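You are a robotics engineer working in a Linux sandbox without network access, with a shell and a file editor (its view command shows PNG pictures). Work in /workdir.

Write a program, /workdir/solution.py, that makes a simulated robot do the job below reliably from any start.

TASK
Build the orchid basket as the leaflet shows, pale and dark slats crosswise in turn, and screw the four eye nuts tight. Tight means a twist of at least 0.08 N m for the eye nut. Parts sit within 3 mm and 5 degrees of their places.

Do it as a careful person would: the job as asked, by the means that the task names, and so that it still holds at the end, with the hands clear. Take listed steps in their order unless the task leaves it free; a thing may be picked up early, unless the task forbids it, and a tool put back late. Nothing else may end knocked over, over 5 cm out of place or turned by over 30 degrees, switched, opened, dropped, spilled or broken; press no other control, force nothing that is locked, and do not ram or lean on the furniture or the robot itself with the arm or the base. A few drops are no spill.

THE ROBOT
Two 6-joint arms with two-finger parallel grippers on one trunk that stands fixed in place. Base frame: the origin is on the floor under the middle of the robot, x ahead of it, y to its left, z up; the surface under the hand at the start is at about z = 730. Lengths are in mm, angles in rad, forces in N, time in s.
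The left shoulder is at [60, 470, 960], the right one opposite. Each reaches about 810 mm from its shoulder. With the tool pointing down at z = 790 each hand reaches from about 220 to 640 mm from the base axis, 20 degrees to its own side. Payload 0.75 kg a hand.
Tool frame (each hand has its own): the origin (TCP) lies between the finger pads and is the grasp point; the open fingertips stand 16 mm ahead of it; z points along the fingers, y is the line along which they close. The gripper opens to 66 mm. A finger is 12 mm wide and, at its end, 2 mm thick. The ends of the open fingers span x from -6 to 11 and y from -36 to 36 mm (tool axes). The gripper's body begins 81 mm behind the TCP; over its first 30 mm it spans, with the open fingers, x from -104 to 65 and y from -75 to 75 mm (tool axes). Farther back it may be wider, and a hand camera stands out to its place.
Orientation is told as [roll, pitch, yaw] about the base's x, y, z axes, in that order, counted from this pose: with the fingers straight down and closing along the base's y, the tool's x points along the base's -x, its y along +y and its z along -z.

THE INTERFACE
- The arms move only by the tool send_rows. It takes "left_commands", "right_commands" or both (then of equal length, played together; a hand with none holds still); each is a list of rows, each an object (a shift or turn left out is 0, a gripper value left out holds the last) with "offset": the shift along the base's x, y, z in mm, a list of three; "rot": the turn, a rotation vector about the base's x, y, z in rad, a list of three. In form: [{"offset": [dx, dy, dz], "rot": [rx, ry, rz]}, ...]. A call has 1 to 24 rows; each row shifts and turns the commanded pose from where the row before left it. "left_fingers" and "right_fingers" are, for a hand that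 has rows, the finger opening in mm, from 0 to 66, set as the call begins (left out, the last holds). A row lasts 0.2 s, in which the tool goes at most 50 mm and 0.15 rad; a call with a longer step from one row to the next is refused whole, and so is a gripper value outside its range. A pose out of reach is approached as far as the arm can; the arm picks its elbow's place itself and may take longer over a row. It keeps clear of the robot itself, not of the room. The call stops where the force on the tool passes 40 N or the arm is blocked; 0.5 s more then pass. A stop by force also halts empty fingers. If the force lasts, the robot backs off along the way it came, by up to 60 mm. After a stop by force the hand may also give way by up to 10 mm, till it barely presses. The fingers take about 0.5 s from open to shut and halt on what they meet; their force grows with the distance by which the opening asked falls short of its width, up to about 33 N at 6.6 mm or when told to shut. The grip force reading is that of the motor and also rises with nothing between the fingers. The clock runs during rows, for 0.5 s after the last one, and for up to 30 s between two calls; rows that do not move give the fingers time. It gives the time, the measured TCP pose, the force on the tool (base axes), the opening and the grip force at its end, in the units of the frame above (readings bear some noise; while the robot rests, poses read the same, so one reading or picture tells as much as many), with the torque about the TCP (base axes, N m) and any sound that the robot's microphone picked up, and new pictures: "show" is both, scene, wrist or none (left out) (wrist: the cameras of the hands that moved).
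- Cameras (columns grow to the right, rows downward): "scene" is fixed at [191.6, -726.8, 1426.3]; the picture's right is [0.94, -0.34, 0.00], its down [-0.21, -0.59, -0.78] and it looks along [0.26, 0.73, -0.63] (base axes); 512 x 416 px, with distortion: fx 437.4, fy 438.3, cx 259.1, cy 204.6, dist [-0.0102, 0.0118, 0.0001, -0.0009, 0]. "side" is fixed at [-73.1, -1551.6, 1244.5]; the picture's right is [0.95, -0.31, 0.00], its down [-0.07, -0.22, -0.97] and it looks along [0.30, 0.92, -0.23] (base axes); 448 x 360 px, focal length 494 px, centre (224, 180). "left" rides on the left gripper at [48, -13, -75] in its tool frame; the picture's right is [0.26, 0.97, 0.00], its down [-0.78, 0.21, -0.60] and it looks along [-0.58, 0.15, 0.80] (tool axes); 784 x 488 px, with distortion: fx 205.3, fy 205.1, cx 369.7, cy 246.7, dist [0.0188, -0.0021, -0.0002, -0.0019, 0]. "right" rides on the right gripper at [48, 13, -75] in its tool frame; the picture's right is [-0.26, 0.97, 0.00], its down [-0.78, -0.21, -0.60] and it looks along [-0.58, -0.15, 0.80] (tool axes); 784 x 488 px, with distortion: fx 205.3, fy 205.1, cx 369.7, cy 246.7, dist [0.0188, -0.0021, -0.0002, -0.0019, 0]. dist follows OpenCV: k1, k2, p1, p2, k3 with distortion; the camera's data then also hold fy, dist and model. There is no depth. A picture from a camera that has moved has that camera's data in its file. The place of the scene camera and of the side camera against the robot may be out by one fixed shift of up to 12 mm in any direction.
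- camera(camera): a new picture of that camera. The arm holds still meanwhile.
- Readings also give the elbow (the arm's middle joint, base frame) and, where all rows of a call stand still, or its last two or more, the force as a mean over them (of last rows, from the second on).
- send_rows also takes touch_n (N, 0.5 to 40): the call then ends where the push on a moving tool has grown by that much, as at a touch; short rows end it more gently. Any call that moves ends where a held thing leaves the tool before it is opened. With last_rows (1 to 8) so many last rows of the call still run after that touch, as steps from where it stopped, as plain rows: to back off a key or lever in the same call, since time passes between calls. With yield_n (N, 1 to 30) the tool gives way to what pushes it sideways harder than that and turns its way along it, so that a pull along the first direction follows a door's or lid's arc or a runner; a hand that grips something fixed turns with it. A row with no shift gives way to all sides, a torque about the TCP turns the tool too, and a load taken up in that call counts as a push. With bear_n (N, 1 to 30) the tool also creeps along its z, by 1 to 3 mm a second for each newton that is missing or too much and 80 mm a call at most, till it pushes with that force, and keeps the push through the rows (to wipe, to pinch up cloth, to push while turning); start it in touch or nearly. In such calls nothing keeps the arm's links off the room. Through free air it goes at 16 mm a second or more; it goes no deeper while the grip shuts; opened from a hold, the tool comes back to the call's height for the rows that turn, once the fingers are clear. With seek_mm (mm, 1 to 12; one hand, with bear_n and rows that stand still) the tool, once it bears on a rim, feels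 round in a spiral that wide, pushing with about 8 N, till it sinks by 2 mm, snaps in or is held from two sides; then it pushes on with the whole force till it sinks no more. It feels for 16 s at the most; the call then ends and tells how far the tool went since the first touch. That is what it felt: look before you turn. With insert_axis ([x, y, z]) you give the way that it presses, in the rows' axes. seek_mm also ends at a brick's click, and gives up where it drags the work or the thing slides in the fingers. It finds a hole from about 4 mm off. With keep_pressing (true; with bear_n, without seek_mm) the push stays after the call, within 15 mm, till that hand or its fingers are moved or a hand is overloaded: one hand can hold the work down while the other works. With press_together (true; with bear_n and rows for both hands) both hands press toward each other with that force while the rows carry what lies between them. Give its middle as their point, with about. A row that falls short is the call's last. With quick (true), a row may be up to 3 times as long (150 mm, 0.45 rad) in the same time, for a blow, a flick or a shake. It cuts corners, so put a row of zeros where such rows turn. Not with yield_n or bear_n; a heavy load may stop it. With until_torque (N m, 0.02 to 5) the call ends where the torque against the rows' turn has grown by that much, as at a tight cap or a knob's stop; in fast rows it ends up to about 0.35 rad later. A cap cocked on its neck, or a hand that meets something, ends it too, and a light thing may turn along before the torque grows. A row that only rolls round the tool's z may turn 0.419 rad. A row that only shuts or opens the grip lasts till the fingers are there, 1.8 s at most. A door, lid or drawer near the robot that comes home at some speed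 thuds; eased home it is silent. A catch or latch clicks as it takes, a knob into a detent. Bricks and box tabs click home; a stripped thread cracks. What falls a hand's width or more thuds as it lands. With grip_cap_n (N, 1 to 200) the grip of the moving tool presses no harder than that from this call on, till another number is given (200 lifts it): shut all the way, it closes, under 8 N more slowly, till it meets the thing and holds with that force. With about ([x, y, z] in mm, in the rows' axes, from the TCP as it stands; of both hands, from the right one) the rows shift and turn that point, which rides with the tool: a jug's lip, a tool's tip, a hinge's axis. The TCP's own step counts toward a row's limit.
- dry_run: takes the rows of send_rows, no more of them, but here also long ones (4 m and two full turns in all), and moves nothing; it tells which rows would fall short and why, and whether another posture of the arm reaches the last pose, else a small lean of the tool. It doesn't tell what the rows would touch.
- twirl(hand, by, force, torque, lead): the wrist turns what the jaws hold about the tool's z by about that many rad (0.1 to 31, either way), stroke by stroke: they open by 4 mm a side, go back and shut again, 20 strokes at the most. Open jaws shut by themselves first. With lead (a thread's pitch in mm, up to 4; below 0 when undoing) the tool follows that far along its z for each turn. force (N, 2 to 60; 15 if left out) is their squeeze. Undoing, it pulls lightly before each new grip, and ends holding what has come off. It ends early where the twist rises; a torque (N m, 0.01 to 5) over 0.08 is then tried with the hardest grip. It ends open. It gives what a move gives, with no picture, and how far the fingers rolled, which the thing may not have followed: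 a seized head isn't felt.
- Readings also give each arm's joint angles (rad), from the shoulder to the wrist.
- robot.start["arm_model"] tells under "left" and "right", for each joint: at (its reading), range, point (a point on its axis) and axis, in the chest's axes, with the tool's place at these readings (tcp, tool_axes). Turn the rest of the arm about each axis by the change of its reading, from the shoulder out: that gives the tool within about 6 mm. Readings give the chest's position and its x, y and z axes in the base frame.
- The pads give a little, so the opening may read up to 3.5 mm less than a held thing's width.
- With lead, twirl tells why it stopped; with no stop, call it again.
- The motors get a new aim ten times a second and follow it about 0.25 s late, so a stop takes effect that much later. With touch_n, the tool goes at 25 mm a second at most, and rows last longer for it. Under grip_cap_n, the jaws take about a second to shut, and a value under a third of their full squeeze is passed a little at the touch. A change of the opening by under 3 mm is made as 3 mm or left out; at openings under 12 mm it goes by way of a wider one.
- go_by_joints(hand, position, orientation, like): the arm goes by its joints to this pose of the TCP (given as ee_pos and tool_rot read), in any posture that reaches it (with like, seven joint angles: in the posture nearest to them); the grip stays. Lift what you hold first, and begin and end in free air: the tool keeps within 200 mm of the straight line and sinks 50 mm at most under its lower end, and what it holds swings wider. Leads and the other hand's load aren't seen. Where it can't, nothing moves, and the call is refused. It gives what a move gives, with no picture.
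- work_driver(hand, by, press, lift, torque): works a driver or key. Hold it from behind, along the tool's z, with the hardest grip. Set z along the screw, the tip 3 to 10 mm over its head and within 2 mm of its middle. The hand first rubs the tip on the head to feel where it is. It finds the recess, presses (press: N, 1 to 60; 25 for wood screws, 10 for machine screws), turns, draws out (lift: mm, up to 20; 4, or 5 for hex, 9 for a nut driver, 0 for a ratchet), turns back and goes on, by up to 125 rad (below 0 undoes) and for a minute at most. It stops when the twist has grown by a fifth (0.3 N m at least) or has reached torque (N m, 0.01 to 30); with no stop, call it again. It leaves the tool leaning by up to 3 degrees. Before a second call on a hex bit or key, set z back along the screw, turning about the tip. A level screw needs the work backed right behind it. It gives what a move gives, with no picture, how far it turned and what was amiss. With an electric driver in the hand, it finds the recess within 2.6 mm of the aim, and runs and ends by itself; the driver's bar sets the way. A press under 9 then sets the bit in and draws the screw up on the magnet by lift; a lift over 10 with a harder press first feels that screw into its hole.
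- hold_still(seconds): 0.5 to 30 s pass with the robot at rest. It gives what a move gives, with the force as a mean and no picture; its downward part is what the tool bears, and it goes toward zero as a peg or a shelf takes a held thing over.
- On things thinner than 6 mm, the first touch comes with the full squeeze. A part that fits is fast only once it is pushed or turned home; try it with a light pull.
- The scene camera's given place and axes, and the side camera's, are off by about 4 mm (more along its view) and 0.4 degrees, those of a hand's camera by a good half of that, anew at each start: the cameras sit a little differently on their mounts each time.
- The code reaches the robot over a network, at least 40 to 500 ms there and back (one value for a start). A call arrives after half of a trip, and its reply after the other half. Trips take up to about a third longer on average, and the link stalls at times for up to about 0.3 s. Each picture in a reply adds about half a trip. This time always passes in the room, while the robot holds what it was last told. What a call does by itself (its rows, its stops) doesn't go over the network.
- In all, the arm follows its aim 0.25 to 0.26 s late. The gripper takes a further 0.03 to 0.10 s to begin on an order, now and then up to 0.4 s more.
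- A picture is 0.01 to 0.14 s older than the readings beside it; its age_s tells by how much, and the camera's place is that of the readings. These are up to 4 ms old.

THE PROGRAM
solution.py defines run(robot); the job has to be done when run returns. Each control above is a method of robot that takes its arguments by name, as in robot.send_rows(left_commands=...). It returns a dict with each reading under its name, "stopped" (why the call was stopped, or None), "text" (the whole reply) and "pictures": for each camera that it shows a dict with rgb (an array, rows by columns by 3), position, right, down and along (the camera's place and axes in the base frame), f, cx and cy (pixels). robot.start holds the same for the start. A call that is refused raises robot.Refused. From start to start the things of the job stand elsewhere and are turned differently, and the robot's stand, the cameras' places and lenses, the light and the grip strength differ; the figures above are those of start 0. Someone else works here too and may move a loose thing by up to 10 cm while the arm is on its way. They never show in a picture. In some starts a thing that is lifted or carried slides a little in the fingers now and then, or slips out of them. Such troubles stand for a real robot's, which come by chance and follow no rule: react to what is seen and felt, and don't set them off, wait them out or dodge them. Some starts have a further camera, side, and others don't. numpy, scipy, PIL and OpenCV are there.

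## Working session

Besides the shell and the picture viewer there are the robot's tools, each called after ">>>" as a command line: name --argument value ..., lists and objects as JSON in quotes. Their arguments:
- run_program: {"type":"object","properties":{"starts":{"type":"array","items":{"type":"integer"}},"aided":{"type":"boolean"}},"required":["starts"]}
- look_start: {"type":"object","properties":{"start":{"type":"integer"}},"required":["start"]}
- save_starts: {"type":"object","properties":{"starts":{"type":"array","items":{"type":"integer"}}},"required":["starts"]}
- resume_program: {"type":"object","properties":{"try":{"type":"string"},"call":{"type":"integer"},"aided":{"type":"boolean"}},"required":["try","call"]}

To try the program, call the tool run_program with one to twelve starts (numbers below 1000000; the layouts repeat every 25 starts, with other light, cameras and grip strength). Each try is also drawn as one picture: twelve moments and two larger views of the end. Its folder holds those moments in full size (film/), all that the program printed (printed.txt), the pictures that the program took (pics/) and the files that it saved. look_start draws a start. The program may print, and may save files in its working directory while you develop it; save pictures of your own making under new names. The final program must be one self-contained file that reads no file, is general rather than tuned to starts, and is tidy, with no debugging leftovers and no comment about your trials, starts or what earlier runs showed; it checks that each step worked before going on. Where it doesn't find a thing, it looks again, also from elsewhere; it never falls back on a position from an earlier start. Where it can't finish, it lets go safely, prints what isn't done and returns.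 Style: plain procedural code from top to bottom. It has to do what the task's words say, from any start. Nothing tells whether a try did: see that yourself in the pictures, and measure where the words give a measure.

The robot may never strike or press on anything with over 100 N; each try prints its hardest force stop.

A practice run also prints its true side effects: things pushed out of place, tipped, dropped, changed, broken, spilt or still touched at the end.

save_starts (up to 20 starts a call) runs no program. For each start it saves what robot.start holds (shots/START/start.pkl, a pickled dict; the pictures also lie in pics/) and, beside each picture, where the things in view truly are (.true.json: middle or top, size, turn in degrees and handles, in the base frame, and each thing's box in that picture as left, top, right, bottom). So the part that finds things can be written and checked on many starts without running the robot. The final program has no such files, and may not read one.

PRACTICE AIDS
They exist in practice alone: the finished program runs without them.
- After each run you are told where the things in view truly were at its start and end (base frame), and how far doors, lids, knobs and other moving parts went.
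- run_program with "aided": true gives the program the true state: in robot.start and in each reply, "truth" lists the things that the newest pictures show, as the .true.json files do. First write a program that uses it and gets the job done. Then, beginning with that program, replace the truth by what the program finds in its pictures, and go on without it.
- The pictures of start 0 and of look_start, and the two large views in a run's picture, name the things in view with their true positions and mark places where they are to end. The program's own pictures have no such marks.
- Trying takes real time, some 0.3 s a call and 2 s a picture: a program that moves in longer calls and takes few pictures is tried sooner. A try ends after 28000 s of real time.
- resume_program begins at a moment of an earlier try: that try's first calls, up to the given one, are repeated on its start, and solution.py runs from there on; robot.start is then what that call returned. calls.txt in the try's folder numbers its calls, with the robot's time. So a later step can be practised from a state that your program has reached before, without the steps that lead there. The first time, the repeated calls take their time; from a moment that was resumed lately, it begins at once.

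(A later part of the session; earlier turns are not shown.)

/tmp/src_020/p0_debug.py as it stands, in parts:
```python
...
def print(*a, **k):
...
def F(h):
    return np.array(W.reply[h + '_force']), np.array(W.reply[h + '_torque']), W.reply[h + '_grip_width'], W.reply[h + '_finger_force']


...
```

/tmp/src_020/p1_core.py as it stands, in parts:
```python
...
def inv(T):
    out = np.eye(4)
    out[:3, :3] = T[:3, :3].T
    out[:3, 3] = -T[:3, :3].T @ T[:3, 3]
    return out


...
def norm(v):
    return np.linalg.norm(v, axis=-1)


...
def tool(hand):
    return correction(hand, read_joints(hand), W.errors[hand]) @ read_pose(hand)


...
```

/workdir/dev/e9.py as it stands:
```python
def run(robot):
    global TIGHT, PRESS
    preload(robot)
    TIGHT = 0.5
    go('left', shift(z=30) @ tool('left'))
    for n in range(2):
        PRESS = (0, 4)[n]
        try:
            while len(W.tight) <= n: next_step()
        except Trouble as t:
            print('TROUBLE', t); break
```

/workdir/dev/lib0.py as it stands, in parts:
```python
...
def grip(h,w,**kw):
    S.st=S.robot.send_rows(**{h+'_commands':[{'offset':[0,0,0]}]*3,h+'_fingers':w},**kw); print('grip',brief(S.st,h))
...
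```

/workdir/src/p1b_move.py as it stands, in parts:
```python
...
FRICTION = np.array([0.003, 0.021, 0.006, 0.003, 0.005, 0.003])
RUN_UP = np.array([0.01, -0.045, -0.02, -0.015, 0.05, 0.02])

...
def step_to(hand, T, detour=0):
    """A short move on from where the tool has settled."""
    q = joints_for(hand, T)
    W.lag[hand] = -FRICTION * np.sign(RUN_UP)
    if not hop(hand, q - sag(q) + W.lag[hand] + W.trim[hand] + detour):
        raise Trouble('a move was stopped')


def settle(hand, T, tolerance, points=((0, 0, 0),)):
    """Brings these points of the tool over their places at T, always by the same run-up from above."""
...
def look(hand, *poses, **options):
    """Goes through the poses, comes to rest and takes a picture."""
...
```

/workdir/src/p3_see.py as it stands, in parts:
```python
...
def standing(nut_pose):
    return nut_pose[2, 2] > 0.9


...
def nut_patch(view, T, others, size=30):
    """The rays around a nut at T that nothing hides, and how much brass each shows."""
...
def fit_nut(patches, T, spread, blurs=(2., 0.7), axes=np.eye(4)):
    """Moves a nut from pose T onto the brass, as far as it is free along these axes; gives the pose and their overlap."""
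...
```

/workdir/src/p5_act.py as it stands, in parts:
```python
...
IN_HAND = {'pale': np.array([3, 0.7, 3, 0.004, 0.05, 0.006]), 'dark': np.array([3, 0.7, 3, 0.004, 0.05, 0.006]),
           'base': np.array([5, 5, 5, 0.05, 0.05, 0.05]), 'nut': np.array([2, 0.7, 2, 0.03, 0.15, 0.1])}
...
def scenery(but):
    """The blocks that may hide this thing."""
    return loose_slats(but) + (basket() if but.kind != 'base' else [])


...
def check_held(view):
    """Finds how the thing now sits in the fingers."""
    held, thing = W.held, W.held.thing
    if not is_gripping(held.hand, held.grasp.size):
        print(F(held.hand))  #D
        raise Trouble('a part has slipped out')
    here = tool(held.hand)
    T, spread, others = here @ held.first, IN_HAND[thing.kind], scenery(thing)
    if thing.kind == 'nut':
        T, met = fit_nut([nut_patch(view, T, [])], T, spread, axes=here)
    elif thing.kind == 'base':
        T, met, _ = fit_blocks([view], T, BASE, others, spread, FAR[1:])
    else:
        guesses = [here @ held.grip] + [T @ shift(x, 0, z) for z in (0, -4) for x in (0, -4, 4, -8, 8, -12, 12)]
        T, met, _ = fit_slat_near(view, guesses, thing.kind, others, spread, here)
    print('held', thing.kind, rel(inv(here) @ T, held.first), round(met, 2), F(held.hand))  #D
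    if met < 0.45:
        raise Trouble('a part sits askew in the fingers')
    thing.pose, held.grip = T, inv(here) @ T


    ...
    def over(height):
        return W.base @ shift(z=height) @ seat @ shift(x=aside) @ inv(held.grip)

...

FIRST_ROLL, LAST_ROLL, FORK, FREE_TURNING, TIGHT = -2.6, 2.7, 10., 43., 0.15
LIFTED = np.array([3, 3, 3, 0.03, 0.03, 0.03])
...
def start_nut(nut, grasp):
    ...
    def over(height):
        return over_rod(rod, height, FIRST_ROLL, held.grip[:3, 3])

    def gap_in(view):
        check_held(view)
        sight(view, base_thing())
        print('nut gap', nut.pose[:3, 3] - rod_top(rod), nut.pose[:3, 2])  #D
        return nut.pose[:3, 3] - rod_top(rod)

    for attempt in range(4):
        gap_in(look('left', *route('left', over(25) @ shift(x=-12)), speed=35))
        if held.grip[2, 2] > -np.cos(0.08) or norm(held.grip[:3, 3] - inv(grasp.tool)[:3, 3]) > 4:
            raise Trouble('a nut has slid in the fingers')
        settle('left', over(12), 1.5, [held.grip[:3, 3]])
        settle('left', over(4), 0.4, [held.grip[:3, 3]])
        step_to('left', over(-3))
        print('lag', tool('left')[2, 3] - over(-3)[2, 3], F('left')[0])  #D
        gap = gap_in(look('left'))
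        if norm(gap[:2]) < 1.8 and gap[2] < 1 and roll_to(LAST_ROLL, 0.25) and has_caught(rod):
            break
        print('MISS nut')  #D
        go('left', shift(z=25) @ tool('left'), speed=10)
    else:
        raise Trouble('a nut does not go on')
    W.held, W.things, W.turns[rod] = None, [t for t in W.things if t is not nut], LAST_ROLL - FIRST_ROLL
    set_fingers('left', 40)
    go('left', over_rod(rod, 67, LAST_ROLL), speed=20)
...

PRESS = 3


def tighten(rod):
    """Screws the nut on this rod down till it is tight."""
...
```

```bash
cd /workdir; grep -vE "^\[v|^held|^sight|  go " runs/023_start44/log.txt | cut -c1-200
```

```text
RUN_UP [ 0.01 -0.06 -0.02 -0.01  0.03  0.02]
up [ 1.24 -0.68 12.74] [  2.87 -14.37 -19.03  -7.23  16.47  15.  ]
  at [-0.03  0.47 -0.15] [ 0.87  1.63 -1.03 -0.23  0.47  3.  ]
up [-0.99  0.86  8.29] [  2.87 -10.37  -8.03  -7.23  16.47  19.  ]
  at [-0.43  0.38  0.48] [ 0.87 -3.37  5.97 -0.23 -6.53  6.  ]
    down [ -0.34   0.31 -10.44] [  0.87  10.63  17.97  -0.23 -27.53   6.  ]
up [-1.08  0.94  8.39] [  2.87 -12.37  -7.03  -9.23  14.47  20.  ]
  at [-0.43 -0.03 -0.15] [-0.13  1.63 -1.03 -2.23  0.47  6.  ]
up [-0.98  1.55  8.09] [  4.87 -10.37  -8.03  -9.23  19.47  20.  ]
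  at [-0.12  0.47 -0.14] [ 0.87 -0.37  1.97 -2.23 -2.53  8.  ]
    down [ -0.24   0.42 -10.23] [  0.87   8.63  20.97  -2.23 -30.53   8.  ]
RUN_UP [ 0.01 -0.07 -0.02 -0.01  0.03  0.02]
up [-0.97  1.82 13.31] [  4.87 -19.37 -12.03  -9.23  26.47  24.  ]
  at [-0.22  0.36  0.36] [ 0.87 -0.37 -0.03 -2.23 -0.53  8.  ]
up [-1.16  1.92 13.3 ] [  4.87 -19.37 -12.03  -9.23  23.47  24.  ]
  at [-0.42  0.36  0.16] [ 0.87 -0.37 -0.03 -2.23 -0.53  5.  ]
    down [ -0.44   0.23 -10.44] [  0.87  10.63  19.97  -2.23 -28.53   5.  ]
up [-1.46  2.11 13.69] [  4.87 -19.37 -14.03  -9.23  28.47  20.  ]
  at [-0.02  0.07 -0.22] [ 0.87 -1.37  3.97 -2.23 -6.53  5.  ]
up [-1.27  2.14 13.58] [  4.87 -17.37 -14.03  -9.23  28.47  20.  ]
  at [-0.12  0.28  0.17] [ 0.87 -1.37  3.97 -2.23 -4.53  5.  ]
    down [-0.03  0.13 -9.92] [  0.87   8.63  20.97  -2.23 -32.53   5.  ]
RUN_UP [ 0.01 -0.06 -0.02 -0.01  0.03  0.02]
up [0.42 0.13 5.54] [  5.49 -10.76  -8.39  -9.23  22.21  16.46]
  at [-1.05  0.76 -2.6 ] [ 1.49 13.24 -1.39 -0.23  1.21  3.46]
up [ 0.44 -0.05  5.27] [  5.49 -14.76  -4.39 -11.23  15.21  18.46]
  at [-1.44  0.43 -2.6 ] [ 0.49 11.24 -1.39 -0.23  3.21  3.46]
    down [ -2.06   0.36 -12.75] [  0.49  39.24  10.61   0.77 -36.79   1.46]
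up [-0.18 -0.18  5.96] [  3.49 -16.76  -4.39  -7.23  19.21  13.46]
  at [-1.73  0.43 -2.69] [0.49 9.24 0.61 0.77 1.21 1.46]
up [ 0.02 -0.2   5.43] [  3.49 -12.76  -8.39  -7.23  22.21  15.46]
  at [-1.72  0.46 -2.99] [ 1.49 11.24  0.61 -4.23 -0.79 11.46]
    down [ -1.85   0.19 -12.75] [  1.49  41.24   9.61  -4.23 -35.79   8.46]
RUN_UP [ 0.01 -0.07 -0.02 -0.01  0.03  0.02]
up [1.04 0.1  8.76] [  5.49 -23.76  -9.39  -7.23  27.21  16.46]
  at [-1.33  0.64 -2.8 ] [ 1.49 11.24 -1.39 -0.23  1.21  8.46]
up [ 0.94 -0.41  8.56] [  3.49 -23.76  -9.39  -6.23  24.21  13.46]
  at [-1.41  0.44 -2.19] [ 3.49  9.24 -1.39 -2.23  3.21 10.46]
    down [ -1.75   0.38 -12.35] [  1.49  39.24   9.61  -2.23 -35.79   8.46]
up [ 1.14 -0.08  8.67] [  5.49 -21.76  -9.39 -11.23  26.21  20.46]
  at [-1.64  0.26 -2.57] [ 0.49  9.24  2.61 -0.23 -3.79  6.46]
up [ 1.24 -0.33  8.84] [  5.49 -19.76 -15.39  -7.23  32.21  16.46]
  at [-1.04  0.64 -2.7 ] [ 0.49 11.24 -1.39  0.77 -0.79  6.46]
    down [ -2.26   0.57 -12.45] [  0.49  37.24  12.61   0.77 -38.79   4.46]
== pick left nut [341.86 400.29 739.54] lean 0.0 [ 0.  0. 18.]
  settle [-2.53  0.68 -2.19] [-0.44  4.97  4.79  1.87 -2.54  1.82]
  settle [ 0.38 -0.03  0.43] [-0.09 -0.14 -2.59  0.87  4.15 -0.81]
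closed [-0.59  0.33  0.35] [ 0.54  0.28 -0.16 -1.15  3.71 -8.6 ] (array([-0.8,  3.8,  9.2]), array([ 0.05, -0.03,  0.07]), 15.8, 33.1)
## above gap(tool axes) [-11.01  -0.87 -25.18] rod [444.42 146.92 857.69] grip [-0.61 -0.2  18.31] [-0.07  0.02 -1.  ] [-10.2   9.   -1.3]
#### offset (0, 0)
  settle [ 0.51 -0.95  3.43] [-0.02 -6.99  0.25 -1.89 -2.1   0.88]
  settle [ 0.13 -0.23 -0.09] [ 0.08 -0.01  0.32 -0.77 -1.62  0.58]
  settle [-0.02  0.31  0.31] [ 1.18 -0.64  0.01 -1.88  1.19  1.63]
## near gap(tool axes) [ 0.48  0.09 -5.59] rod [444.2  147.05 857.42] grip [-0.03  0.12 18.31] [-0.07  0.01 -1.  ] [ 2.7 -1.   3.2]
lag 0 [0.7  0.14 0.19] [ 1.8 -1.5  4.1]
lag -4 [ 0.77 -0.06 -2.02] [ 1.5 -1.4  9. ]
## down gap(tool axes) [ 0.39 -0.07  2.28] rod [444.16 146.93 857.74] grip [-0.33  0.19 18.29] [-0.08  0.02 -1.  ] [ 1.5 -1.4  9. ]
## above gap(tool axes) [-14.26  -3.71 -26.1 ] rod [442.15 143.53 857.65] grip [ 0.01 -0.03 18.16] [-0.14  0.02 -0.99] [11.8 -9.9 -1.2]
#### offset (1, 0)
  settle [ 0.02  0.53 -0.43] [ 0.75  2.44 -2.83  0.1   4.41  0.02]
  settle [0.68 0.53 0.31] [ 1.67 -0.02 -1.05 -0.12  0.62  0.59]
  settle [-0.35 -0.36 -0.01] [-1.4   0.93 -1.64  0.91  2.02 -1.77]
  settle [-0.53 -0.01 -0.44] [-0.9   3.94 -5.48  0.4   7.79 -0.09]
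## near gap(tool axes) [ 1.79  0.66 -4.81] rod [442.45 143.62 857.41] grip [ 0.98 -0.21 18.16] [-0.14  0.02 -0.99] [0.1 0.2 3.4]
lag 0 [0.21 0.37 0.29] [ 2.3 -1.5  3.9]
lag -4 [ 0.53  0.59 -2.03] [ 3.  -2.4 12.1]
## down gap(tool axes) [-0.12 -0.51  2.61] rod [441.25 143.19 857.9 ] grip [-0.58 -0.03 18.29] [-0.08  0.02 -1.  ] [ 3.  -2.4 12.1]
## above gap(tool axes) [-14.94  -3.73 -26.83] rod [439.76 138.06 857.97] grip [-0.11 -0.05 18.14] [-0.15  0.03 -0.99] [ 11.7 -10.4  -1.4]
#### offset (-1, 0)
  settle [-0.62  0.47 -0.23] [-0.49 -1.5   3.37  0.85 -0.62 -0.77]
  settle [-0.19  0.2   0.39] [ 1.41  1.58 -4.2  -3.46  6.42  2.03]
## near gap(tool axes) [-0.96  0.07 -5.5 ] rod [439.65 137.98 857.85] grip [ 0.23 -0.01 18.15] [-0.15  0.02 -0.99] [ 1.4 -0.9  4. ]
lag 0 [ 0.02 -0.26  0.09] [ 3.2 -1.9  7.8]
lag -4 [ 1.01 -0.8  -4.14] [ 3.  -0.8 11.4]
## down gap(tool axes) [ 1.24 -1.85 -0.51] rod [438.23 139.35 857.97] grip [-0.33 -0.09 17.65] [ 0.28  0.01 -0.96] [ 3.  -0.8 11.4]
## above gap(tool axes) [-12.06  -0.66 -24.19] rod [437.76 139.23 857.98] grip [-1.09  0.1  17.55] [ 0.29  0.02 -0.96] [ 11.9 -10.   -1.3]
#### offset (0, 1)
  settle [-0.06  0.05  0.26] [ 0.25  2.91 -6.04 -0.74  7.63  3.57]
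  settle [-0.06  0.1  -0.23] [-0.04  3.03 -4.56  0.16  5.62 -1.42]
## near gap(tool axes) [ 0.73  0.81 -4.82] rod [437.7  139.22 857.83] grip [-0.23 -0.07 17.64] [ 0.28  0.02 -0.96] [ 3.2 -0.9  2.9]
lag 0 [ 0.36  0.16 -0.54] [ 3.9 -2.3  9.8]
lag -4 [ 1.57 -0.74 -4.27] [ 4.7 -2.6 13.9]
## down gap(tool axes) [1.35 0.51 0.04] rod [437.96 139.44 858.11] grip [-0.63 -0.05 17.67] [ 0.27  0.02 -0.96] [ 4.7 -2.6 13.9]
## above gap(tool axes) [-12.18  -0.84 -24.04] rod [437.7  139.02 857.91] grip [-1.12 -0.05 17.56] [ 0.29  0.02 -0.96] [ 11.8 -10.4  -1.7]
#### offset (0, -1)
  settle [-0.03  0.13  0.22] [ 0.48  1.08 -2.68 -0.88  3.84  2.44]
  settle [ 0.29  0.68 -0.08] [ 0.95  0.21 -0.13  1.03  1.13  0.93]
  settle [-0.36 -0.41  0.24] [ 0.99  0.62 -1.99 -5.07  2.6   2.75]
  settle [-0.07 -0.36 -0.05] [-1.1  -1.03  2.01  1.11 -3.27 -3.19]
## near gap(tool axes) [ 1.54 -0.37 -4.72] rod [437.78 139.17 858.02] grip [-0.04  0.29 17.68] [ 0.27  0.02 -0.96] [ 2.2 -1.1  2.9]
lag 0 [ 2.03  0.94 -1.74] [ 3.2 -2.5  9.6]
lag -4 [ 2.42  0.64 -5.66] [ 2.  -1.5 11.1]
## down gap(tool axes) [ 1.89 -0.62 -1.68] rod [437.93 139.37 858.  ] grip [-0.86 -0.08 17.65] [ 0.28  0.02 -0.96] [ 2.  -1.5 11.1]
## above gap(tool axes) [-10.17  -1.06 -25.22] rod [437.72 138.98 857.97] grip [-1.04 -0.11 17.54] [ 0.3   0.02 -0.95] [ 11.4 -11.3  -1.4]
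#### offset (2, 0)
  settle [-0.41 -0.49 -0.03] [-1.58  1.16 -2.01  0.71  2.21 -1.  ]
  settle [-0.57 -0.68 -0.  ] [-2.4  -0.96  1.66  1.55 -2.07 -2.55]
  settle [0.53 0.55 0.13] [ 3.35 -2.8   4.45 -4.59 -5.37  4.94]
  settle [ 0.07 -0.18 -0.32] [-1.44  4.68 -7.15  2.96  7.26 -1.86]
## near gap(tool axes) [ 3.44  0.56 -4.76] rod [437.78 139.44 857.75] grip [-0.18  0.28 17.7 ] [ 0.27  0.01 -0.96] [ 1.6 -1.5  3.4]
lag 0 [ 1.39  0.73 -0.62] [ 2.4 -2.3  8. ]
lag -4 [ 2.15  0.23 -4.16] [ 6.  -5.8 15. ]
## down gap(tool axes) [3.59 0.02 0.07] rod [437.95 139.09 857.96] grip [-0.34  0.05 17.71] [ 0.26  0.02 -0.96] [ 6.  -5.8 15. ]
## above gap(tool axes) [-11.67  -0.46 -25.65] rod [437.66 139.02 857.95] grip [-1.   0.4 17.6] [ 0.29  0.01 -0.96] [ 11.3 -10.6  -1.6]
#### offset (-2, 0)
  settle [ 0.07 -0.06 -0.68] [-2.    3.84 -4.37  4.81  4.18 -2.76]
  settle [0.1  0.5  0.03] [-0.18  4.69 -8.37  2.49 11.06 -0.67]
  settle [ 0.81 -0.19 -0.08] [ 2.57 -0.16  0.62 -4.46 -4.25  3.96]
  settle [-0.38 -0.39  0.26] [-2.18 -1.85  2.31  2.59 -2.42 -4.86]
## near gap(tool axes) [-1.03  0.09 -5.29] rod [437.84 139.03 857.84] grip [-0.25 -0.14 17.68] [ 0.27  0.01 -0.96] [ 1.3 -1.   4.3]
lag 0 [ 0.94  0.47 -0.33] [ 2.9 -1.8  5.9]
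lag -4 [ 1.36  0.09 -4.12] [ 5.7 -4.8 14.9]
## down gap(tool axes) [-0.59  0.36 -0.17] rod [437.8 139.3 857.8] grip [-0.6   0.24 17.68] [ 0.27  0.01 -0.96] [ 5.7 -4.8 14.9]
## above gap(tool axes) [-11.98  -0.84 -20.93] rod [437.84 138.96 857.81] grip [-1.09 -0.03 17.57] [ 0.29  0.02 -0.96] [ 10.9 -10.6  -2.7]
#### offset (0, 2)
  settle [-0.32 -0.55 -0.09] [-2.29  0.86 -1.24  2.5   0.75 -2.26]
  settle [-0.5  -0.46 -0.27] [-3.65  0.97 -0.69  5.48  0.85 -4.94]
  settle [0.1  0.27 0.06] [ 2.38 -3.18  5.35 -4.58 -5.85  3.95]
## near gap(tool axes) [ 0.91  1.6  -4.88] rod [437.81 139.11 857.87] grip [-0.13 -0.28 17.69] [ 0.27  0.01 -0.96] [ 1.4 -1.3  4.7]
lag 0 [-0.03 -0.27 -0.2 ] [ 4.6 -2.7  9. ]
lag -4 [ 1.06 -0.79 -4.33] [ 3.7 -2.5 10.5]
## down gap(tool axes) [ 1.28  1.73 -0.32] rod [437.8  139.24 857.79] grip [-0.22  0.25 17.76] [ 0.25  0.01 -0.97] [ 3.7 -2.5 10.5]
## above gap(tool axes) [-12.76  -1.39 -23.13] rod [437.71 138.67 857.89] grip [-0.92  0.01 17.55] [ 0.29  0.02 -0.96] [ 4.2 -4.4 -3.7]
#### offset (0, -2)
  settle [-0.15  0.06  0.37] [ 0.12 -1.96  2.16 -0.69 -1.59  1.51]
  settle [-0.42  0.62  0.17] [ 1.49 -6.35 10.52 -2.78 -8.91 -2.01]
  settle [ 0.22 -0.44  0.08] [ 0.78  0.62 -1.41 -2.89 -0.43  2.42]
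  settle [ 0.26 -0.06 -0.05] [ 0.26  4.93 -8.55 -0.05  8.93  0.18]
## near gap(tool axes) [ 1.38 -1.87 -4.65] rod [437.57 139.12 858.07] grip [-0.13  0.37 17.69] [ 0.27  0.01 -0.96] [ 1.5 -1.1  3.9]
lag 0 [ 0.84  0.62 -0.03] [ 5.5 -3.9  8.2]
lag -4 [ 2.06  0.05 -3.96] [ 4.5 -3.6 13.6]
## down gap(tool axes) [ 1.46 -1.84 -0.09] rod [437.75 139.19 857.94] grip [-0.74  0.3  17.69] [ 0.27  0.01 -0.96] [ 4.5 -3.6 13.6]
## above gap(tool axes) [-11.89  -0.92 -26.11] rod [437.68 139.05 857.71] grip [-1.16 -0.06 17.56] [ 0.29  0.02 -0.96] [ 12.7 -10.8  -0.9]
#### offset (3, 0)
  settle [-0.43 -0.33 -0.  ] [-2.96  2.61 -4.6   4.52  5.81 -3.25]
  settle [ 0.17 -0.03  0.14] [ 1.18  0.14 -0.81 -2.48  0.39  4.3 ]
## near gap(tool axes) [ 4.39  0.34 -4.79] rod [437.68 139.29 857.93] grip [-0.08  0.35 17.68] [ 0.27  0.01 -0.96] [ 2.5 -0.4  3.5]
lag 0 [ 1.29  1.07 -0.36] [ 2.3 -1.9  7.5]
lag -4 [ 1.42  0.69 -1.17] [ 1.8 -1.4  8.6]
## down gap(tool axes) [2.07 0.47 2.66] rod [437.77 139.02 857.6 ] grip [-2.09  0.19 17.86] [ 0.23  0.04 -0.97] [ 1.8 -1.4  8.6]
## above gap(tool axes) [-12.97  -0.37 -26.54] rod [437.78 138.81 857.75] grip [-3.32  0.27 17.91] [ 0.22  0.04 -0.98] [ 11.6 -10.8  -1.7]
#### offset (-3, 0)
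  settle [ 0.21 -0.05  0.12] [-1.86  3.21 -6.01  4.86  6.36  2.36]
  settle [ 0.48 -0.29 -0.07] [-1.86  4.87 -8.32  4.86  7.15 -3.12]
  settle [-0.3   0.25 -0.05] [ 1.34 -2.84  5.09 -3.42 -4.3   3.3 ]
## near gap(tool axes) [-3.13  0.22 -4.94] rod [437.73 139.   857.74] grip [-3.34  0.25 17.94] [ 0.21  0.04 -0.98] [ 1.7 -0.9  4.1]
lag 0 [-0.17  0.3   0.04] [ 2.  -0.3  4.3]
lag -4 [ 0.07  0.57 -0.87] [ 1.6 -1.   7.1]
## down gap(tool axes) [-2.62  0.41  3.46] rod [437.69 139.23 858.03] grip [-3.3   0.04 17.98] [ 0.2   0.05 -0.98] [ 1.6 -1.   7.1]
## above gap(tool axes) [-11.53   0.03 -20.72] rod [437.88 138.96 857.88] grip [-3.75  0.25 17.94] [ 0.21  0.04 -0.98] [ 9.9 -8.7 -2.3]
```

```bash
cd /workdir; python3 - <<'E'
p='src/p1b_move.py'; s=open(p).read()
s=s.replace("RUN_UP = np.array([0.01, -0.045, -0.02, -0.015, 0.05, 0.02])","RUN_UP = np.array([0.01, -0.057, -0.02, -0.012, 0.026, 0.02])")
open(p,'w').write(s)
p='src/p5_act.py'; s=open(p).read()
s=s.replace("""        if held.grip[2, 2] > -np.cos(0.08) or norm(held.grip[:3, 3] - inv(grasp.tool)[:3, 3]) > 4:
""","""        if held.grip[2, 2] > -np.cos(0.12) or norm(held.grip[:3, 3] - held.first[:3, 3]) > 2:
""")
s=s.replace("""        settle('left', over(4), 0.4, [held.grip[:3, 3]])
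        step_to('left', over(-3))
        print('lag', tool('left')[2, 3] - over(-3)[2, 3], F('left')[0])  #D
        gap = gap_in(look('left'))
        if norm(gap[:2]) < 1.8 and gap[2] < 1 and""","""        settle('left', over(5), 0.4, [held.grip[:3, 3]])
        step_to('left', over(-4))
        print('lag', tool('left')[2, 3] - over(-4)[2, 3], F('left')[0])  #D
        gap = gap_in(look('left'))
        if norm(gap[:2]) < 1.8 and gap[2] < 0.5 and""")
s=s.replace("""    T, spread, others = here @ held.first, IN_HAND[thing.kind], scenery(thing)
    if thing.kind == 'nut':
        T, met = fit_nut([nut_patch(view, T, [])], T, spread, axes=here)""","""    T, spread, others = here @ held.first, IN_HAND[thing.kind], scenery(thing)
    if thing.kind == 'nut':
        T, met = fit_nut([nut_patch(view, T, [])], T, spread * [1, 1, 0.02 if standing(held.origin) else 1, 1, 1, 1], axes=here)""")
s=s.replace("FIRST_ROLL, LAST_ROLL, FORK, FREE_TURNING, TIGHT = -2.6, 2.7, 10., 43., 0.15","FIRST_ROLL, LAST_ROLL, FORK, FREE_TURNING, TIGHT, PRESS = -2.6, 2.7, 10., 43., 0.15, 3.")
s=s.replace("PRESS = 3\n\n\n","")
open(p,'w').write(s)
E
python3 dev/build.py /tmp/pre.py dev/e9.py
```

```text
1844 lines
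```

>>> resume_program --try "020_start44" --call 604

```text
start 44: the program ran to its end; ended at 1627 s after 465 calls; force stops 0; side effects: none; picture: runs/024_start44/film.png
truly, at the start (base frame, mm): basket base middle [490.0, 30.0, 798.0], turned -90.0 degrees; pale slat middle [454.0, 152.0, 746.0], turned -7.0 degrees; pale slat middle [520.0, -203.0, 746.0], turned 0.0 degrees; pale slat middle [520.0, 351.0, 746.0], turned 0.0 degrees; pale slat middle [357.0, 30.0, 746.0], turned -90.0 degrees; dark slat middle [520.0, -115.0, 746.0], turned 0.0 degrees; dark slat middle [520.0, 307.0, 746.0], turned 0.0 degrees; pale slat middle [520.0, -159.0, 746.0], turned 0.0 degrees; pale slat middle [520.0, 395.0, 746.0], turned 0.0 degrees; dark slat middle [313.0, 30.0, 746.0], turned -90.0 degrees; dark slat middle [520.0, 263.0, 746.0], turned 0.0 degrees; pale slat middle [520.0, -291.0, 746.0], turned 0.0 degrees; pale slat middle [520.0, 439.0, 746.0], turned 0.0 degrees; dark slat middle [520.0, 219.0, 746.0], turned 0.0 degrees; dark slat middle [520.0, -379.0, 746.0], turned 0.0 degrees; pale slat middle [520.0, -247.0, 746.0], turned 0.0 degrees
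truly, at the end (base frame, mm): basket base middle [361.0, 224.0, 798.0], turned -100.0 degrees; pale slat middle [348.0, 153.0, 760.0], turned -10.0 degrees; pale slat middle [374.0, 294.0, 816.0], turned -10.0 degrees; pale slat middle [357.0, 200.0, 760.0], turned -10.0 degrees; pale slat middle [365.0, 247.0, 760.0], turned -10.0 degrees; dark slat middle [291.0, 236.0, 830.0], turned -100.0 degrees; dark slat middle [432.0, 212.0, 802.0], turned -100.0 degrees; pale slat middle [348.0, 153.0, 788.0], turned -10.0 degrees; pale slat middle [373.0, 295.0, 760.0], turned -10.0 degrees; dark slat middle [291.0, 237.0, 774.0], turned -100.0 degrees; dark slat middle [290.0, 236.0, 802.0], turned -100.0 degrees; pale slat middle [374.0, 295.0, 844.0], turned -10.0 degrees; pale slat middle [374.0, 294.0, 788.0], turned -10.0 degrees; dark slat middle [432.0, 212.0, 774.0], turned -100.0 degrees; dark slat middle [432.0, 211.0, 830.0], turned -100.0 degrees; pale slat middle [349.0, 153.0, 816.0], turned -10.0 degrees
```

```bash
cd /workdir; grep -vE "^\[v|^sight base|  go |  settle" runs/024_start44/log.txt | cut -c1-200
```

```text
== pick left nut [341.86 400.29 739.54] lean 0.0 [ 0.  0. 18.]
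sight nut [343.97 401.05 739.02] [  0.32   2.21  -0.55 -20.11   0.66 -59.03] 0.8
sight nut [343.87 401.03 739.09] [ -0.02  -0.1    0.07  -0.67   0.9  -15.92] 0.67
closed [-0.77  0.86 -0.03] [ 0.66 -0.29  0.22 -0.63 -1.05 -0.9 ] (array([2.3, 1.3, 9.3]), array([0.12, 0.18, 0.12]), 15.8, 32.6)
== start nut 3
held nut [ -0.32  -0.16   0.03 -38.7   42.16 -18.3 ] 0.89 (array([-10.5,   9.1,  -0.8]), array([-0.17, -0.23, -0.03]), 15.8, 33.1)
nut gap [-1.1  10.18 25.2 ] [-0.04  0.04  1.  ]
lag 1.8575731921805527 [ 5.1 -3.9 13. ]
held nut [ -0.69  -0.11   0.07 -39.71  79.24  -3.29] 0.9 (array([ 5.1, -3.9, 13. ]), array([0.18, 0.31, 0.02]), 15.8, 33.1)
nut gap [ 0.63 -0.7  -2.02] [-0.04  0.08  1.  ]
pull [-1.72  1.35  2.82] [0.38 0.05 0.25] (array([-6.8,  6.1, -7.1]), array([-0.23, -0.28, -0.01]), 15.8, 33.2)
== tighten 3
nut on 3 [ 0.37 -0.32 -2.75] [0.01 0.02 1.  ] -0.6 0.91 turned 5.3
straddle [  -0.34    0.32  -43.4     0.92   -9.69 -348.27]
 turn 7.81 (array([-1.7,  1.9,  2.9]), array([0.02, 0.02, 0.03]), 9.6, 1.4) True
nut on 3 [-0.64 -0.19 -1.09] [-0.  0.  1.] 0.07 0.89 turned 7.8
straddle [ 1.1   0.02  4.58 -3.05  3.64 70.32]
 turn 10.99 (array([-3.1,  2.9,  2.1]), array([ 0.05, -0.08,  0.02]), 9.9, 1.6) True
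nut on 3 [-0.25 -0.36 -2.03] [-0.    0.01  1.  ] 0.0 0.88 turned 11.0
straddle [ 0.63  0.11  4.29 -5.89  3.94  0.98]
 turn 14.12 (array([-2.4,  3.2,  1.8]), array([ 0.  , -0.1 ,  0.04]), 9.9, 1.0) True
nut on 3 [-0.62 -0.09 -1.83] [-0. -0.  1.] 0.11 0.89 turned 14.1
straddle [  0.87   0.89   4.14  -6.02   1.52 109.86]
 turn 17.35 (array([ 3.1, -1.1,  4.7]), array([0.17, 0.16, 0.02]), 10.2, 1.1) True
nut on 3 [-0.7  -0.11 -1.88] [-0.  0.  1.] 0.09 0.88 turned 17.3
straddle [ 0.81  0.56  4.6  -5.99  1.74 92.23]
 turn 20.57 (array([ 4.1, -1.8,  5.8]), array([0.15, 0.27, 0.03]), 10.2, 0.2) True
nut on 3 [-0.7  -0.11 -2.24] [-0.  0.  1.] 0.1 0.89 turned 20.6
straddle [  1.07   0.75   4.55  -4.1    3.69 105.53]
 turn 23.8 (array([-1.8,  1.7,  1.6]), array([-0.02, -0.02,  0.03]), 10.2, 0.7) True
nut on 3 [-0.89 -0.25 -2.77] [ 0. -0.  1.] 0.12 0.88 turned 23.8
straddle [ -0.23   0.85   5.37  -6.15   3.5  129.75]
 turn 27.06 (array([0.3, 0. , 3.1]), array([0.13, 0.  , 0.03]), 9.9, 0.5) True
nut on 3 [-0.8  -0.43 -3.34] [0. 0. 1.] 0.07 0.89 turned 27.1
straddle [ 0.26  0.53  5.76 -8.16  5.49 82.04]
 turn 30.27 (array([-1.1,  1. ,  2.7]), array([0.23, 0.13, 0.02]), 10.2, 0.8) True
nut on 3 [-0.78 -0.3  -3.69] [ 0. -0.  1.] 0.08 0.88 turned 30.3
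straddle [ 0.43  0.79  5.65 -6.22  5.51 95.1 ]
 turn 33.48 (array([-0.6, -0.2,  2.4]), array([0.23, 0.14, 0.  ]), 9.9, 1.5) True
nut on 3 [-0.71 -0.39 -4.18] [-0.  0.  1.] 0.06 0.89 turned 33.5
straddle [  0.06   1.58   5.57 -10.09   5.78  64.34]
 turn 36.69 (array([-0.8,  0.9,  2.9]), array([ 0.  , -0.08,  0.03]), 10.2, 1.1) True
nut on 3 [-0.84 -0.41 -4.42] [-0.  0.  1.] 0.07 0.88 turned 36.7
straddle [ 0.27  0.86  5.18 -7.15  3.49 89.79]
 turn 39.91 (array([-2.5,  2.7,  2.8]), array([-0.01,  0.03,  0.07]), 10.5, 1.3) True
nut on 3 [-0.87 -0.44 -4.82] [ 0. -0.  1.] 0.08 0.89 turned 39.9
straddle [  0.81   0.71   4.39  -6.16   3.45 101.38]
 turn 43.04 (array([ 0.4, -0.4,  3.8]), array([0.26, 0.11, 0.02]), 9.9, 0.4) True
nut on 3 [-0.8  -0.39 -5.36] [ 0. -0.  1.] 0.16 0.88 turned 43.0
straddle [-1.16  0.52  2.87 -5.93  2.58 85.43]
 step 43.18 (array([-4.5,  4.2,  4.8]), array([-0.29, -0.16,  0.06]), 5.3, 32.8) yaw -0.001
 step 43.33 (array([ 4. , -1.3, 10.5]), array([0.11, 0.33, 0.08]), 5.3, 33.2) yaw -0.002
 step 43.48 (array([ 0.7, -1.3,  6.3]), array([0.08, 0.17, 0.08]), 5.3, 32.7) yaw -0.001
 step 43.63 (array([ 2.8, -0.8,  6.7]), array([0.1 , 0.25, 0.07]), 5.3, 32.9) yaw -0.001
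 step 43.79 (array([ 2.1, -1.2,  7.2]), array([0.13, 0.3 , 0.07]), 5.3, 33.1) yaw -0.001
 step 43.93 (array([-5.1,  4. ,  4.3]), array([-0.25, -0.15,  0.04]), 5.3, 32.4) yaw -0.001
 step 44.09 (array([-4.7,  3.6,  5.5]), array([-0.08, -0.24,  0.01]), 5.3, 32.6) yaw -0.001
 step 44.23 (array([-3.7,  4. ,  4.5]), array([-0.27, -0.15,  0.02]), 5.3, 32.4) yaw 0.0
 step 44.39 (array([-4.7,  4.4,  3. ]), array([-0.15, -0.34,  0.01]), 5.3, 32.7) yaw 0.001
 step 44.53 (array([1.3, 0. , 6.6]), array([0.17, 0.21, 0.04]), 5.3, 32.8) yaw 0.001
 step 44.69 (array([-6.1,  5.4,  2.7]), array([-0.13, -0.35, -0.03]), 5.3, 32.9) yaw 0.002
 step 44.83 (array([-4.6,  4.4,  1.9]), array([-0.27, -0.08,  0.07]), 5.3, 32.6) yaw 0.001
 step 44.98 (array([-5.1,  4.2,  2.5]), array([-0.03, -0.31,  0.  ]), 5.3, 33.0) yaw 0.001
 step 45.13 (array([-4.6,  4.6,  2.1]), array([-0.1 , -0.34,  0.01]), 5.3, 33.2) yaw 0.001
 step 45.29 (array([ 0.8, -0.4,  5.3]), array([0.08, 0.11, 0.03]), 5.3, 32.8) yaw 0.001
 step 45.43 (array([ 1.6, -0.7,  5.5]), array([0.12, 0.12, 0.07]), 5.3, 32.9) yaw 0.001
 step 45.58 (array([-4.7,  5.9,  1.6]), array([-0.08, -0.4 , -0.01]), 5.3, 33.0) yaw 0.001
 step 45.74 (array([-1.3,  1.3,  4. ]), array([ 0.  , -0.04,  0.05]), 5.3, 33.4) yaw -0.0
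 step 45.88 (array([ 4.9, -3.3,  8.6]), array([0.12, 0.1 , 0.06]), 5.3, 33.0) yaw -0.001
 step 46.03 (array([ 0.6, -0.6,  6.9]), array([ 0.  , -0.24,  0.02]), 5.3, 32.7) yaw -0.001
 step 46.18 (array([ 1.6, -0.6,  5.4]), array([ 0.  , -0.14,  0.  ]), 5.3, 32.9) yaw -0.002
 step 46.33 (array([ 1.1, -1.5,  5.1]), array([ 0.05, -0.13,  0.  ]), 5.3, 33.1) yaw -0.003
 step 46.47 (array([ 1.2, -0.4,  6.3]), array([-0.14,  0.05,  0.09]), 5.3, 32.9) yaw -0.002
 step 46.63 (array([ 7.7, -5.3,  8.1]), array([ 0.15, -0.02,  0.01]), 5.3, 32.9) yaw -0.002
 step 46.78 (array([1.2, 0.4, 5.5]), array([ 0.  , -0.12,  0.05]), 5.3, 32.3) yaw -0.005
nut on 3 [-0.98 -0.16 -5.98] [0. 0. 1.] -0.39 0.88 turned 46.8
straddle [ 1.06 -0.45  4.29 -4.46  4.55 66.33]
 step 46.91 (array([ 5.7, -2.9,  8.5]), array([0.2 , 0.3 , 0.12]), 5.3, 32.6) yaw -0.002
 step 47.07 (array([ 2.4, -0.6,  5.8]), array([0.1 , 0.18, 0.15]), 5.3, 32.9) yaw -0.002
 step 47.21 (array([-5.1,  5.3,  3.5]), array([-0.24, -0.23,  0.18]), 5.3, 33.8) yaw -0.001
 step 47.36 (array([-0.1, -0.4,  5.2]), array([0.08, 0.1 , 0.19]), 5.3, 33.0) yaw 0.0
 step 47.51 (array([ 3.5, -3.3,  6.9]), array([0.18, 0.1 , 0.23]), 5.3, 33.0) yaw 0.002
 step 47.66 (array([ 1.7, -1.2,  7.2]), array([0.1 , 0.14, 0.26]), 5.3, 33.1) yaw 0.001
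 step 47.8 (array([ 5.2, -5. ,  9.6]), array([0.23, 0.29, 0.39]), 5.3, 32.5) yaw -0.003
wide 0.78 [ -3.63   3.39  -0.51  -0.99  -1.32 -58.14]
 step 47.96 (array([-9.8,  6.2,  2. ]), array([-0.12, -0.31,  0.26]), 5.3, 33.1) yaw -0.061
nut on 3 [-0.82  0.36 -3.99] [-0.01  0.    1.  ] -1.43 0.86 turned 48.0
plan work nut [397.4  393.57] [383.56 388.47]
== pick left nut [397.4  393.57 749.16] lean 0 [-0.87  9.19 15.92]
sight nut [396.62 394.59 749.41] [-1.06  0.08 -0.76  6.56 -6.56 -1.25] 0.86
sight nut [396.45 394.67 749.52] [ -0.19   0.11  -0.05   2.39 -10.93   2.62] 0.85
closed [ 0.13 -1.03  2.02] [ 0.03  0.64 -1.94  0.4   3.64 -1.65] (array([-3.3,  2.1, 16.1]), array([-0.06,  0.18,  0.04]), 25.4, 33.1)
== put [383.56 388.47 749.16] 1.57
held nut [  2.66   3.73   0.34   3.82 -65.01  15.14] 0.88 (array([-7.6,  1.2,  2.9]), array([ 0.05,  0.01, -0.01]), 25.4, 33.8)
down [-0.67 -0.53 -3.77 -0.16  1.43  6.37] (array([-2.8,  1.5, 20.3]), array([0.06, 0.41, 0.04]), 25.4, 33.2)
sight nut [382.87 390.   749.41] [  1.53   0.09  -0.73   6.57 -58.33  11.05] 0.86
plan work nut [382.87 390.  ] [359.56 388.56]
== pick left nut [382.87 390.   749.41] lean 0 [-0.01 10.41 21.59]
sight nut [383.5  389.58 749.33] [-0.38  0.07  0.66 -4.7   8.8   1.5 ] 0.85
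sight nut [383.4  390.15 749.38] [  0.56   0.02  -0.14  -3.06 -20.98   6.2 ] 0.82
closed [-0.64  0.17  2.1 ] [ 0.28 -2.34 -2.13  2.75 -0.18  6.52] (array([-1. , -1.6, 15.7]), array([-0.08,  0.45, -0.02]), 27.0, 33.0)
== put [359.56 388.56 749.41] 1.57
held nut [  1.04   2.14  -3.3  -50.95 -49.33  31.12] 0.88 (array([ 9.2, -1.6, -4.5]), array([ 0.09,  0.27, -0.06]), 27.0, 32.9)
down [ 0.96  0.62 -3.71  0.7  -0.64  2.49] (array([-2.8,  1.6, 23.4]), array([0.23, 0.49, 0.06]), 27.0, 33.3)
sight nut [358.58 389.71 749.33] [  1.14  -0.31  -0.94  -5.18 -31.46  11.33] 0.84
plan work nut [358.58 389.71] [335.56 388.66]
== pick left nut [358.58 389.71 749.33] lean 0 [ 1.72 10.26 21.14]
sight nut [358.81 389.89 749.34] [ 0.19  0.06  0.22  1.94 -6.11  2.76] 0.86
sight nut [358.36 390.16 749.42] [  0.25  -0.03  -0.47  -1.72 -10.89   4.49] 0.83
closed [-0.12 -0.22  2.3 ] [-0.07  0.35 -2.2   4.05 -1.16  5.8 ] (array([-1.3,  1.8, 18.1]), array([0.15, 0.53, 0.08]), 25.4, 32.6)
== put [335.56 388.66 749.33] 1.57
held nut [ -4.82   1.5   -2.59 -84.16 183.26  25.05] 0.88 (array([ 9.5, -2.2, -5.9]), array([ 0.17,  0.23, -0.07]), 25.1, 32.5)
down [ 0.53  0.5  -3.2  -2.85  0.34  7.85] (array([-4. ,  1.6, 20.7]), array([-0.12,  0.24, -0.01]), 25.1, 33.1)
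sight nut [333.72 385.8  749.33] [ -2.87  -0.41  -1.78   3.73 155.5  -39.85] 0.88
== pick left nut [333.72 385.8  749.33] lean -0.68 [-0.   10.04 27.03]
sight nut [332.84 385.55 749.32] [-0.11 -0.22 -0.88  0.11 -4.63  1.63] 0.87
sight nut [332.49 385.61 749.42] [ 0.11  0.03 -0.35 -0.3  -3.27  1.56] 0.84
closed [-3.17 -0.85  0.04] [ 3.17 -0.96  0.17  3.07  4.6  -0.42] (array([-6.9, -0.1, 12.1]), array([-0.14, -0.11,  0.08]), 27.0, 32.8)
== put [359.61 400.56 739.  ] -1.05
held nut [  0.51   2.6   -0.01 -72.16 -57.46 -25.1 ] 0.89 (array([-9.6,  0. ,  2.4]), array([ 0.11, -0.28,  0.08]), 27.0, 32.8)
down [-3.44 -1.93  0.5   5.4  -2.89 -8.74] (array([-7.3,  1.8, 11.9]), array([-0.05,  0.19, -0.02]), 27.0, 33.2)
sight nut [354.62 399.4  739.54] [ -1.49  -4.9    0.54  13.67   0.16 -28.28] 0.81
== pick left nut [354.62 399.4  739.54] lean 0.0 [ 0.  0. 18.]
sight nut [356.53 400.2  739.04] [  0.21   2.06  -0.53 -20.04   0.24 -64.24] 0.92
sight nut [356.63 400.19 739.09] [  0.05   0.09   0.06  -1.28   0.87 -13.3 ] 0.9
closed [-0.65  0.97  0.12] [ 0.82  0.14  0.18 -3.37  3.28 -6.21] (array([-3.8,  2.6,  9.6]), array([ 0.01, -0.04,  0.05]), 15.8, 32.6)
== start nut 1
held nut [  0.92   0.04   0.02 -33.78  28.56 -14.26] 0.88 (array([-4.4,  2.2,  2.2]), array([ 0.08,  0.14, -0.08]), 15.8, 33.2)
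nut gap [-5.27 10.58 22.44] [-0.03  0.02  1.  ]
lag 1.3357035696975572 [ 3.   0.8 10.5]
held nut [  0.55  -0.4    0.04 -47.98  38.96 -15.28] 0.88 (array([ 3. ,  0.8, 10.5]), array([0.13, 0.33, 0.04]), 15.8, 32.5)
nut gap [ 0.61  0.36 -2.52] [-0.06  0.03  1.  ]
pull [-3.44  1.44  1.2 ] [0.   0.33 0.36] (array([-1.9, -0.1, -7.3]), array([-0.04, -0.32, -0.05]), 15.8, 32.6)
== tighten 1
nut on 1 [ 0.28 -0.29 -2.28] [0.01 0.02 1.  ] -0.36 0.92 turned 5.3
straddle [  -2.81   -0.1   -46.24    5.68  -17.34 -363.44]
 turn 7.79 (array([-3.1,  3. ,  4.7]), array([-0.07, -0.29,  0.01]), 9.6, 1.0) True
nut on 1 [-0.5  -0.07 -1.41] [-0.  0.  1.] 0.27 0.87 turned 7.8
straddle [ 0.82  0.95  4.35 -3.    0.87 15.99]
 turn 10.92 (array([3. , 0.1, 4.9]), array([ 0.21,  0.2 , -0.01]), 9.6, 1.3) True
nut on 1 [-0.73 -0.14 -1.43] [-0. -0.  1.] 0.34 0.87 turned 10.9
straddle [ 1.12 -0.05  3.17 -1.98  1.05 80.15]
 turn 14.13 (array([0.7, 0.6, 4.8]), array([0.13, 0.23, 0.  ]), 9.3, 1.5) True
nut on 1 [-0.7  -0.21 -1.74] [-0. -0.  1.] -2.82 0.86 turned 14.1
straddle [ 0.53  0.41  3.79 -2.02  0.7  78.94]
 turn 17.32 (array([-1.7,  1.5,  2.1]), array([ 0.08, -0.02, -0.02]), 10.5, 0.4) True
nut on 1 [-0.65 -0.08 -2.35] [-0.   -0.01  1.  ] 0.34 0.85 turned 17.3
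straddle [ 1.29  0.29  3.75 -4.02  0.71 98.14]
 turn 20.54 (array([1. , 0.9, 3.5]), array([0.18, 0.15, 0.01]), 10.2, 1.5) True
nut on 1 [-0.69 -0.08 -2.64] [-0. -0.  1.] 0.34 0.87 turned 20.5
straddle [ 0.75  0.95  4.04 -4.09  2.82 87.64]
 turn 23.76 (array([0.8, 1. , 2.1]), array([ 0.09,  0.05, -0.01]), 10.5, 1.1) True
nut on 1 [-0.72 -0.22 -2.97] [-0. -0.  1.] 0.34 0.87 turned 23.8
straddle [  1.94   0.39   3.77 -11.17   4.28 106.3 ]
 turn 26.96 (array([-4.5,  2.4,  0.6]), array([-0.03, -0.14,  0.03]), 9.9, 0.8) True
nut on 1 [-0.69 -0.09 -3.51] [-0. -0.  1.] 0.33 0.88 turned 27.0
straddle [ 0.72  0.61  4.22 -8.08  2.6  88.72]
 turn 30.17 (array([2.6, 0.5, 3.9]), array([0.19, 0.19, 0.01]), 10.5, 0.6) True
nut on 1 [-0.81 -0.23 -3.61] [-0. -0.  1.] 0.34 0.86 turned 30.2
straddle [  1.91  -0.16   3.34  -4.99   0.64 102.05]
 turn 33.38 (array([ 3. , -0.4,  4. ]), array([ 0.22,  0.22, -0.03]), 9.9, 0.7) True
nut on 1 [-0.63 -0.2  -4.16] [-0. -0.  1.] 0.32 0.86 turned 33.4
straddle [ 0.99  0.05  3.65 -6.95  0.81 74.39]
 turn 36.58 (array([ 1.6, -0.2,  3.2]), array([ 0.18,  0.19, -0.03]), 9.9, 1.0) True
nut on 1 [-0.6  -0.14 -4.67] [-0. -0.  1.] 0.31 0.87 turned 36.6
straddle [ 1.07  0.08  3.14 -6.93 -0.12 67.14]
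 turn 39.77 (array([0. , 1.5, 3.1]), array([ 0.1 ,  0.02, -0.01]), 10.2, 1.3) True
nut on 1 [-0.79 -0.14 -4.82] [-0. -0.  1.] 0.33 0.86 turned 39.8
straddle [ 1.32  0.1   3.89 -8.97  0.7  87.69]
 turn 42.99 (array([-2.1,  2.9,  1.7]), array([-0.06, -0.04,  0.05]), 9.9, 0.6) True
nut on 1 [-0.85 -0.14 -5.24] [-0. -0.  1.] 0.3 0.87 turned 43.0
straddle [ 0.37  0.38  3.16 -6.94 -0.19 61.38]
 turn 43.04 (array([-2.5,  1.4,  1.9]), array([-0.13, -0.18,  0.05]), 9.9, 0.8) True
nut on 1 [-0.68 -0.27 -5.31] [-0.  0.  1.] 0.28 0.87 turned 43.0
straddle [ 1.69 -0.61  0.82 -6.    0.5  51.73]
 step 43.18 (array([ 1.1,  0.3, 11.3]), array([0.05, 0.37, 0.12]), 5.3, 32.3) yaw -0.0
 step 43.32 (array([-1.5,  1.1, 11.9]), array([0.08, 0.33, 0.08]), 5.3, 32.5) yaw -0.001
 step 43.48 (array([-1. ,  0.4, 11.6]), array([0.05, 0.39, 0.09]), 5.3, 32.8) yaw -0.0
 step 43.62 (array([-1.3,  1.2, 11.5]), array([-0.02,  0.25,  0.06]), 5.3, 32.7) yaw -0.002
 step 43.77 (array([ 4.3, -2.4, 14.1]), array([0.1 , 0.44, 0.09]), 5.3, 32.9) yaw -0.001
 step 43.93 (array([ 1.9, -1.5, 12.3]), array([0.16, 0.29, 0.05]), 5.3, 32.7) yaw -0.002
 step 44.07 (array([ 4.5, -1.4, 14.3]), array([0.12, 0.43, 0.07]), 5.3, 33.5) yaw -0.001
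 step 44.23 (array([ 2. ,  0. , 11.4]), array([0.1 , 0.09, 0.01]), 5.3, 33.1) yaw -0.003
 step 44.38 (array([ 2.7, -0.5, 11.1]), array([0.25, 0.2 , 0.04]), 5.3, 32.9) yaw -0.003
 step 44.52 (array([ 6.7, -1.8, 14.1]), array([0.1 , 0.32, 0.09]), 5.3, 33.1) yaw -0.005
 step 44.68 (array([ 2. , -0.7, 12.1]), array([0.12, 0.27, 0.03]), 5.3, 33.0) yaw -0.004
 step 44.82 (array([ 4.1, -3.1, 11.9]), array([0.12, 0.27, 0.06]), 5.3, 33.1) yaw -0.004
 step 44.98 (array([ 2.3, -0.1,  9.9]), array([0.17, 0.14, 0.1 ]), 5.3, 33.0) yaw -0.004
 step 45.12 (array([ 4. , -0.6, 11.2]), array([0.09, 0.28, 0.08]), 5.3, 33.3) yaw -0.005
 step 45.28 (array([-5. ,  2.3,  4.6]), array([-0.11, -0.35,  0.  ]), 5.3, 32.9) yaw -0.004
 step 45.43 (array([-5.8,  3.4,  7.1]), array([-0.09, -0.34, -0.01]), 5.3, 33.6) yaw -0.003
 step 45.58 (array([-5.2,  2.8,  8. ]), array([-0.12, -0.41, -0.01]), 5.3, 32.9) yaw -0.003
 step 45.73 (array([-1.7,  2.5,  8. ]), array([0.05, 0.04, 0.  ]), 5.3, 33.1) yaw -0.003
 step 45.87 (array([-1.9,  1.9,  6.9]), array([ 0.  , -0.2 ,  0.06]), 5.3, 32.4) yaw -0.005
 step 46.03 (array([-5.9,  2.7,  5.5]), array([-0.09, -0.44, -0.01]), 5.3, 33.4) yaw -0.006
 step 46.18 (array([-1.2,  1.8,  6.7]), array([ 0.04, -0.01,  0.02]), 5.3, 32.9) yaw -0.007
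 step 46.32 (array([-2.4,  1.4,  7.7]), array([0.02, 0.05, 0.06]), 5.3, 32.8) yaw -0.006
 step 46.47 (array([-4.9,  3.4,  4.7]), array([-0.15, -0.49,  0.04]), 5.3, 33.0) yaw -0.005
 step 46.62 (array([-0.2,  0.8,  9.7]), array([0.02, 0.17, 0.09]), 5.3, 33.0) yaw -0.006
nut on 1 [-0.9  -0.09 -5.41] [-0.    0.01  1.  ] -0.11 0.89 turned 46.6
straddle [ 2.08  0.18  6.44 -6.68  4.23 73.45]
 step 46.76 (array([ 1. , -0.3, 11.3]), array([0.14, 0.36, 0.14]), 5.3, 33.3) yaw -0.001
 step 46.91 (array([ 5.7, -1.7, 14.6]), array([0.16, 0.37, 0.14]), 5.3, 33.0) yaw -0.002
 step 47.06 (array([ 3.9, -2.3, 14. ]), array([0.2 , 0.36, 0.19]), 5.3, 32.9) yaw -0.002
 step 47.2 (array([ 4.2, -1.1, 14.9]), array([0.12, 0.3 , 0.23]), 5.3, 33.2) yaw -0.003
 step 47.35 (array([ 3.8, -2.4, 14.4]), array([0.19, 0.33, 0.27]), 5.3, 33.0) yaw -0.005
 step 47.5 (array([ 1.2, -0.4, 11.3]), array([0.15, 0.25, 0.36]), 5.3, 32.9) yaw -0.006
 step 47.65 (array([ 0.1,  0.2, 11.8]), array([-0.06,  0.04,  0.41]), 5.3, 33.0) yaw -0.008
 step 47.79 (array([-0.6,  0.3, 10.4]), array([0.01, 0.08, 0.43]), 5.3, 33.1) yaw -0.01
 step 47.92 (array([-1.8,  1.6,  9.3]), array([-0.36,  0.02,  0.55]), 5.3, 33.5) yaw -0.012
 step 48.07 (array([-2. ,  1.5,  9.8]), array([-0.3 ,  0.17,  0.6 ]), 5.6, 33.0) yaw -0.018
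nut on 1 [-0.31  0.93 -4.14] [-0.  0.  1.] -1.43 0.86 turned 48.1
```

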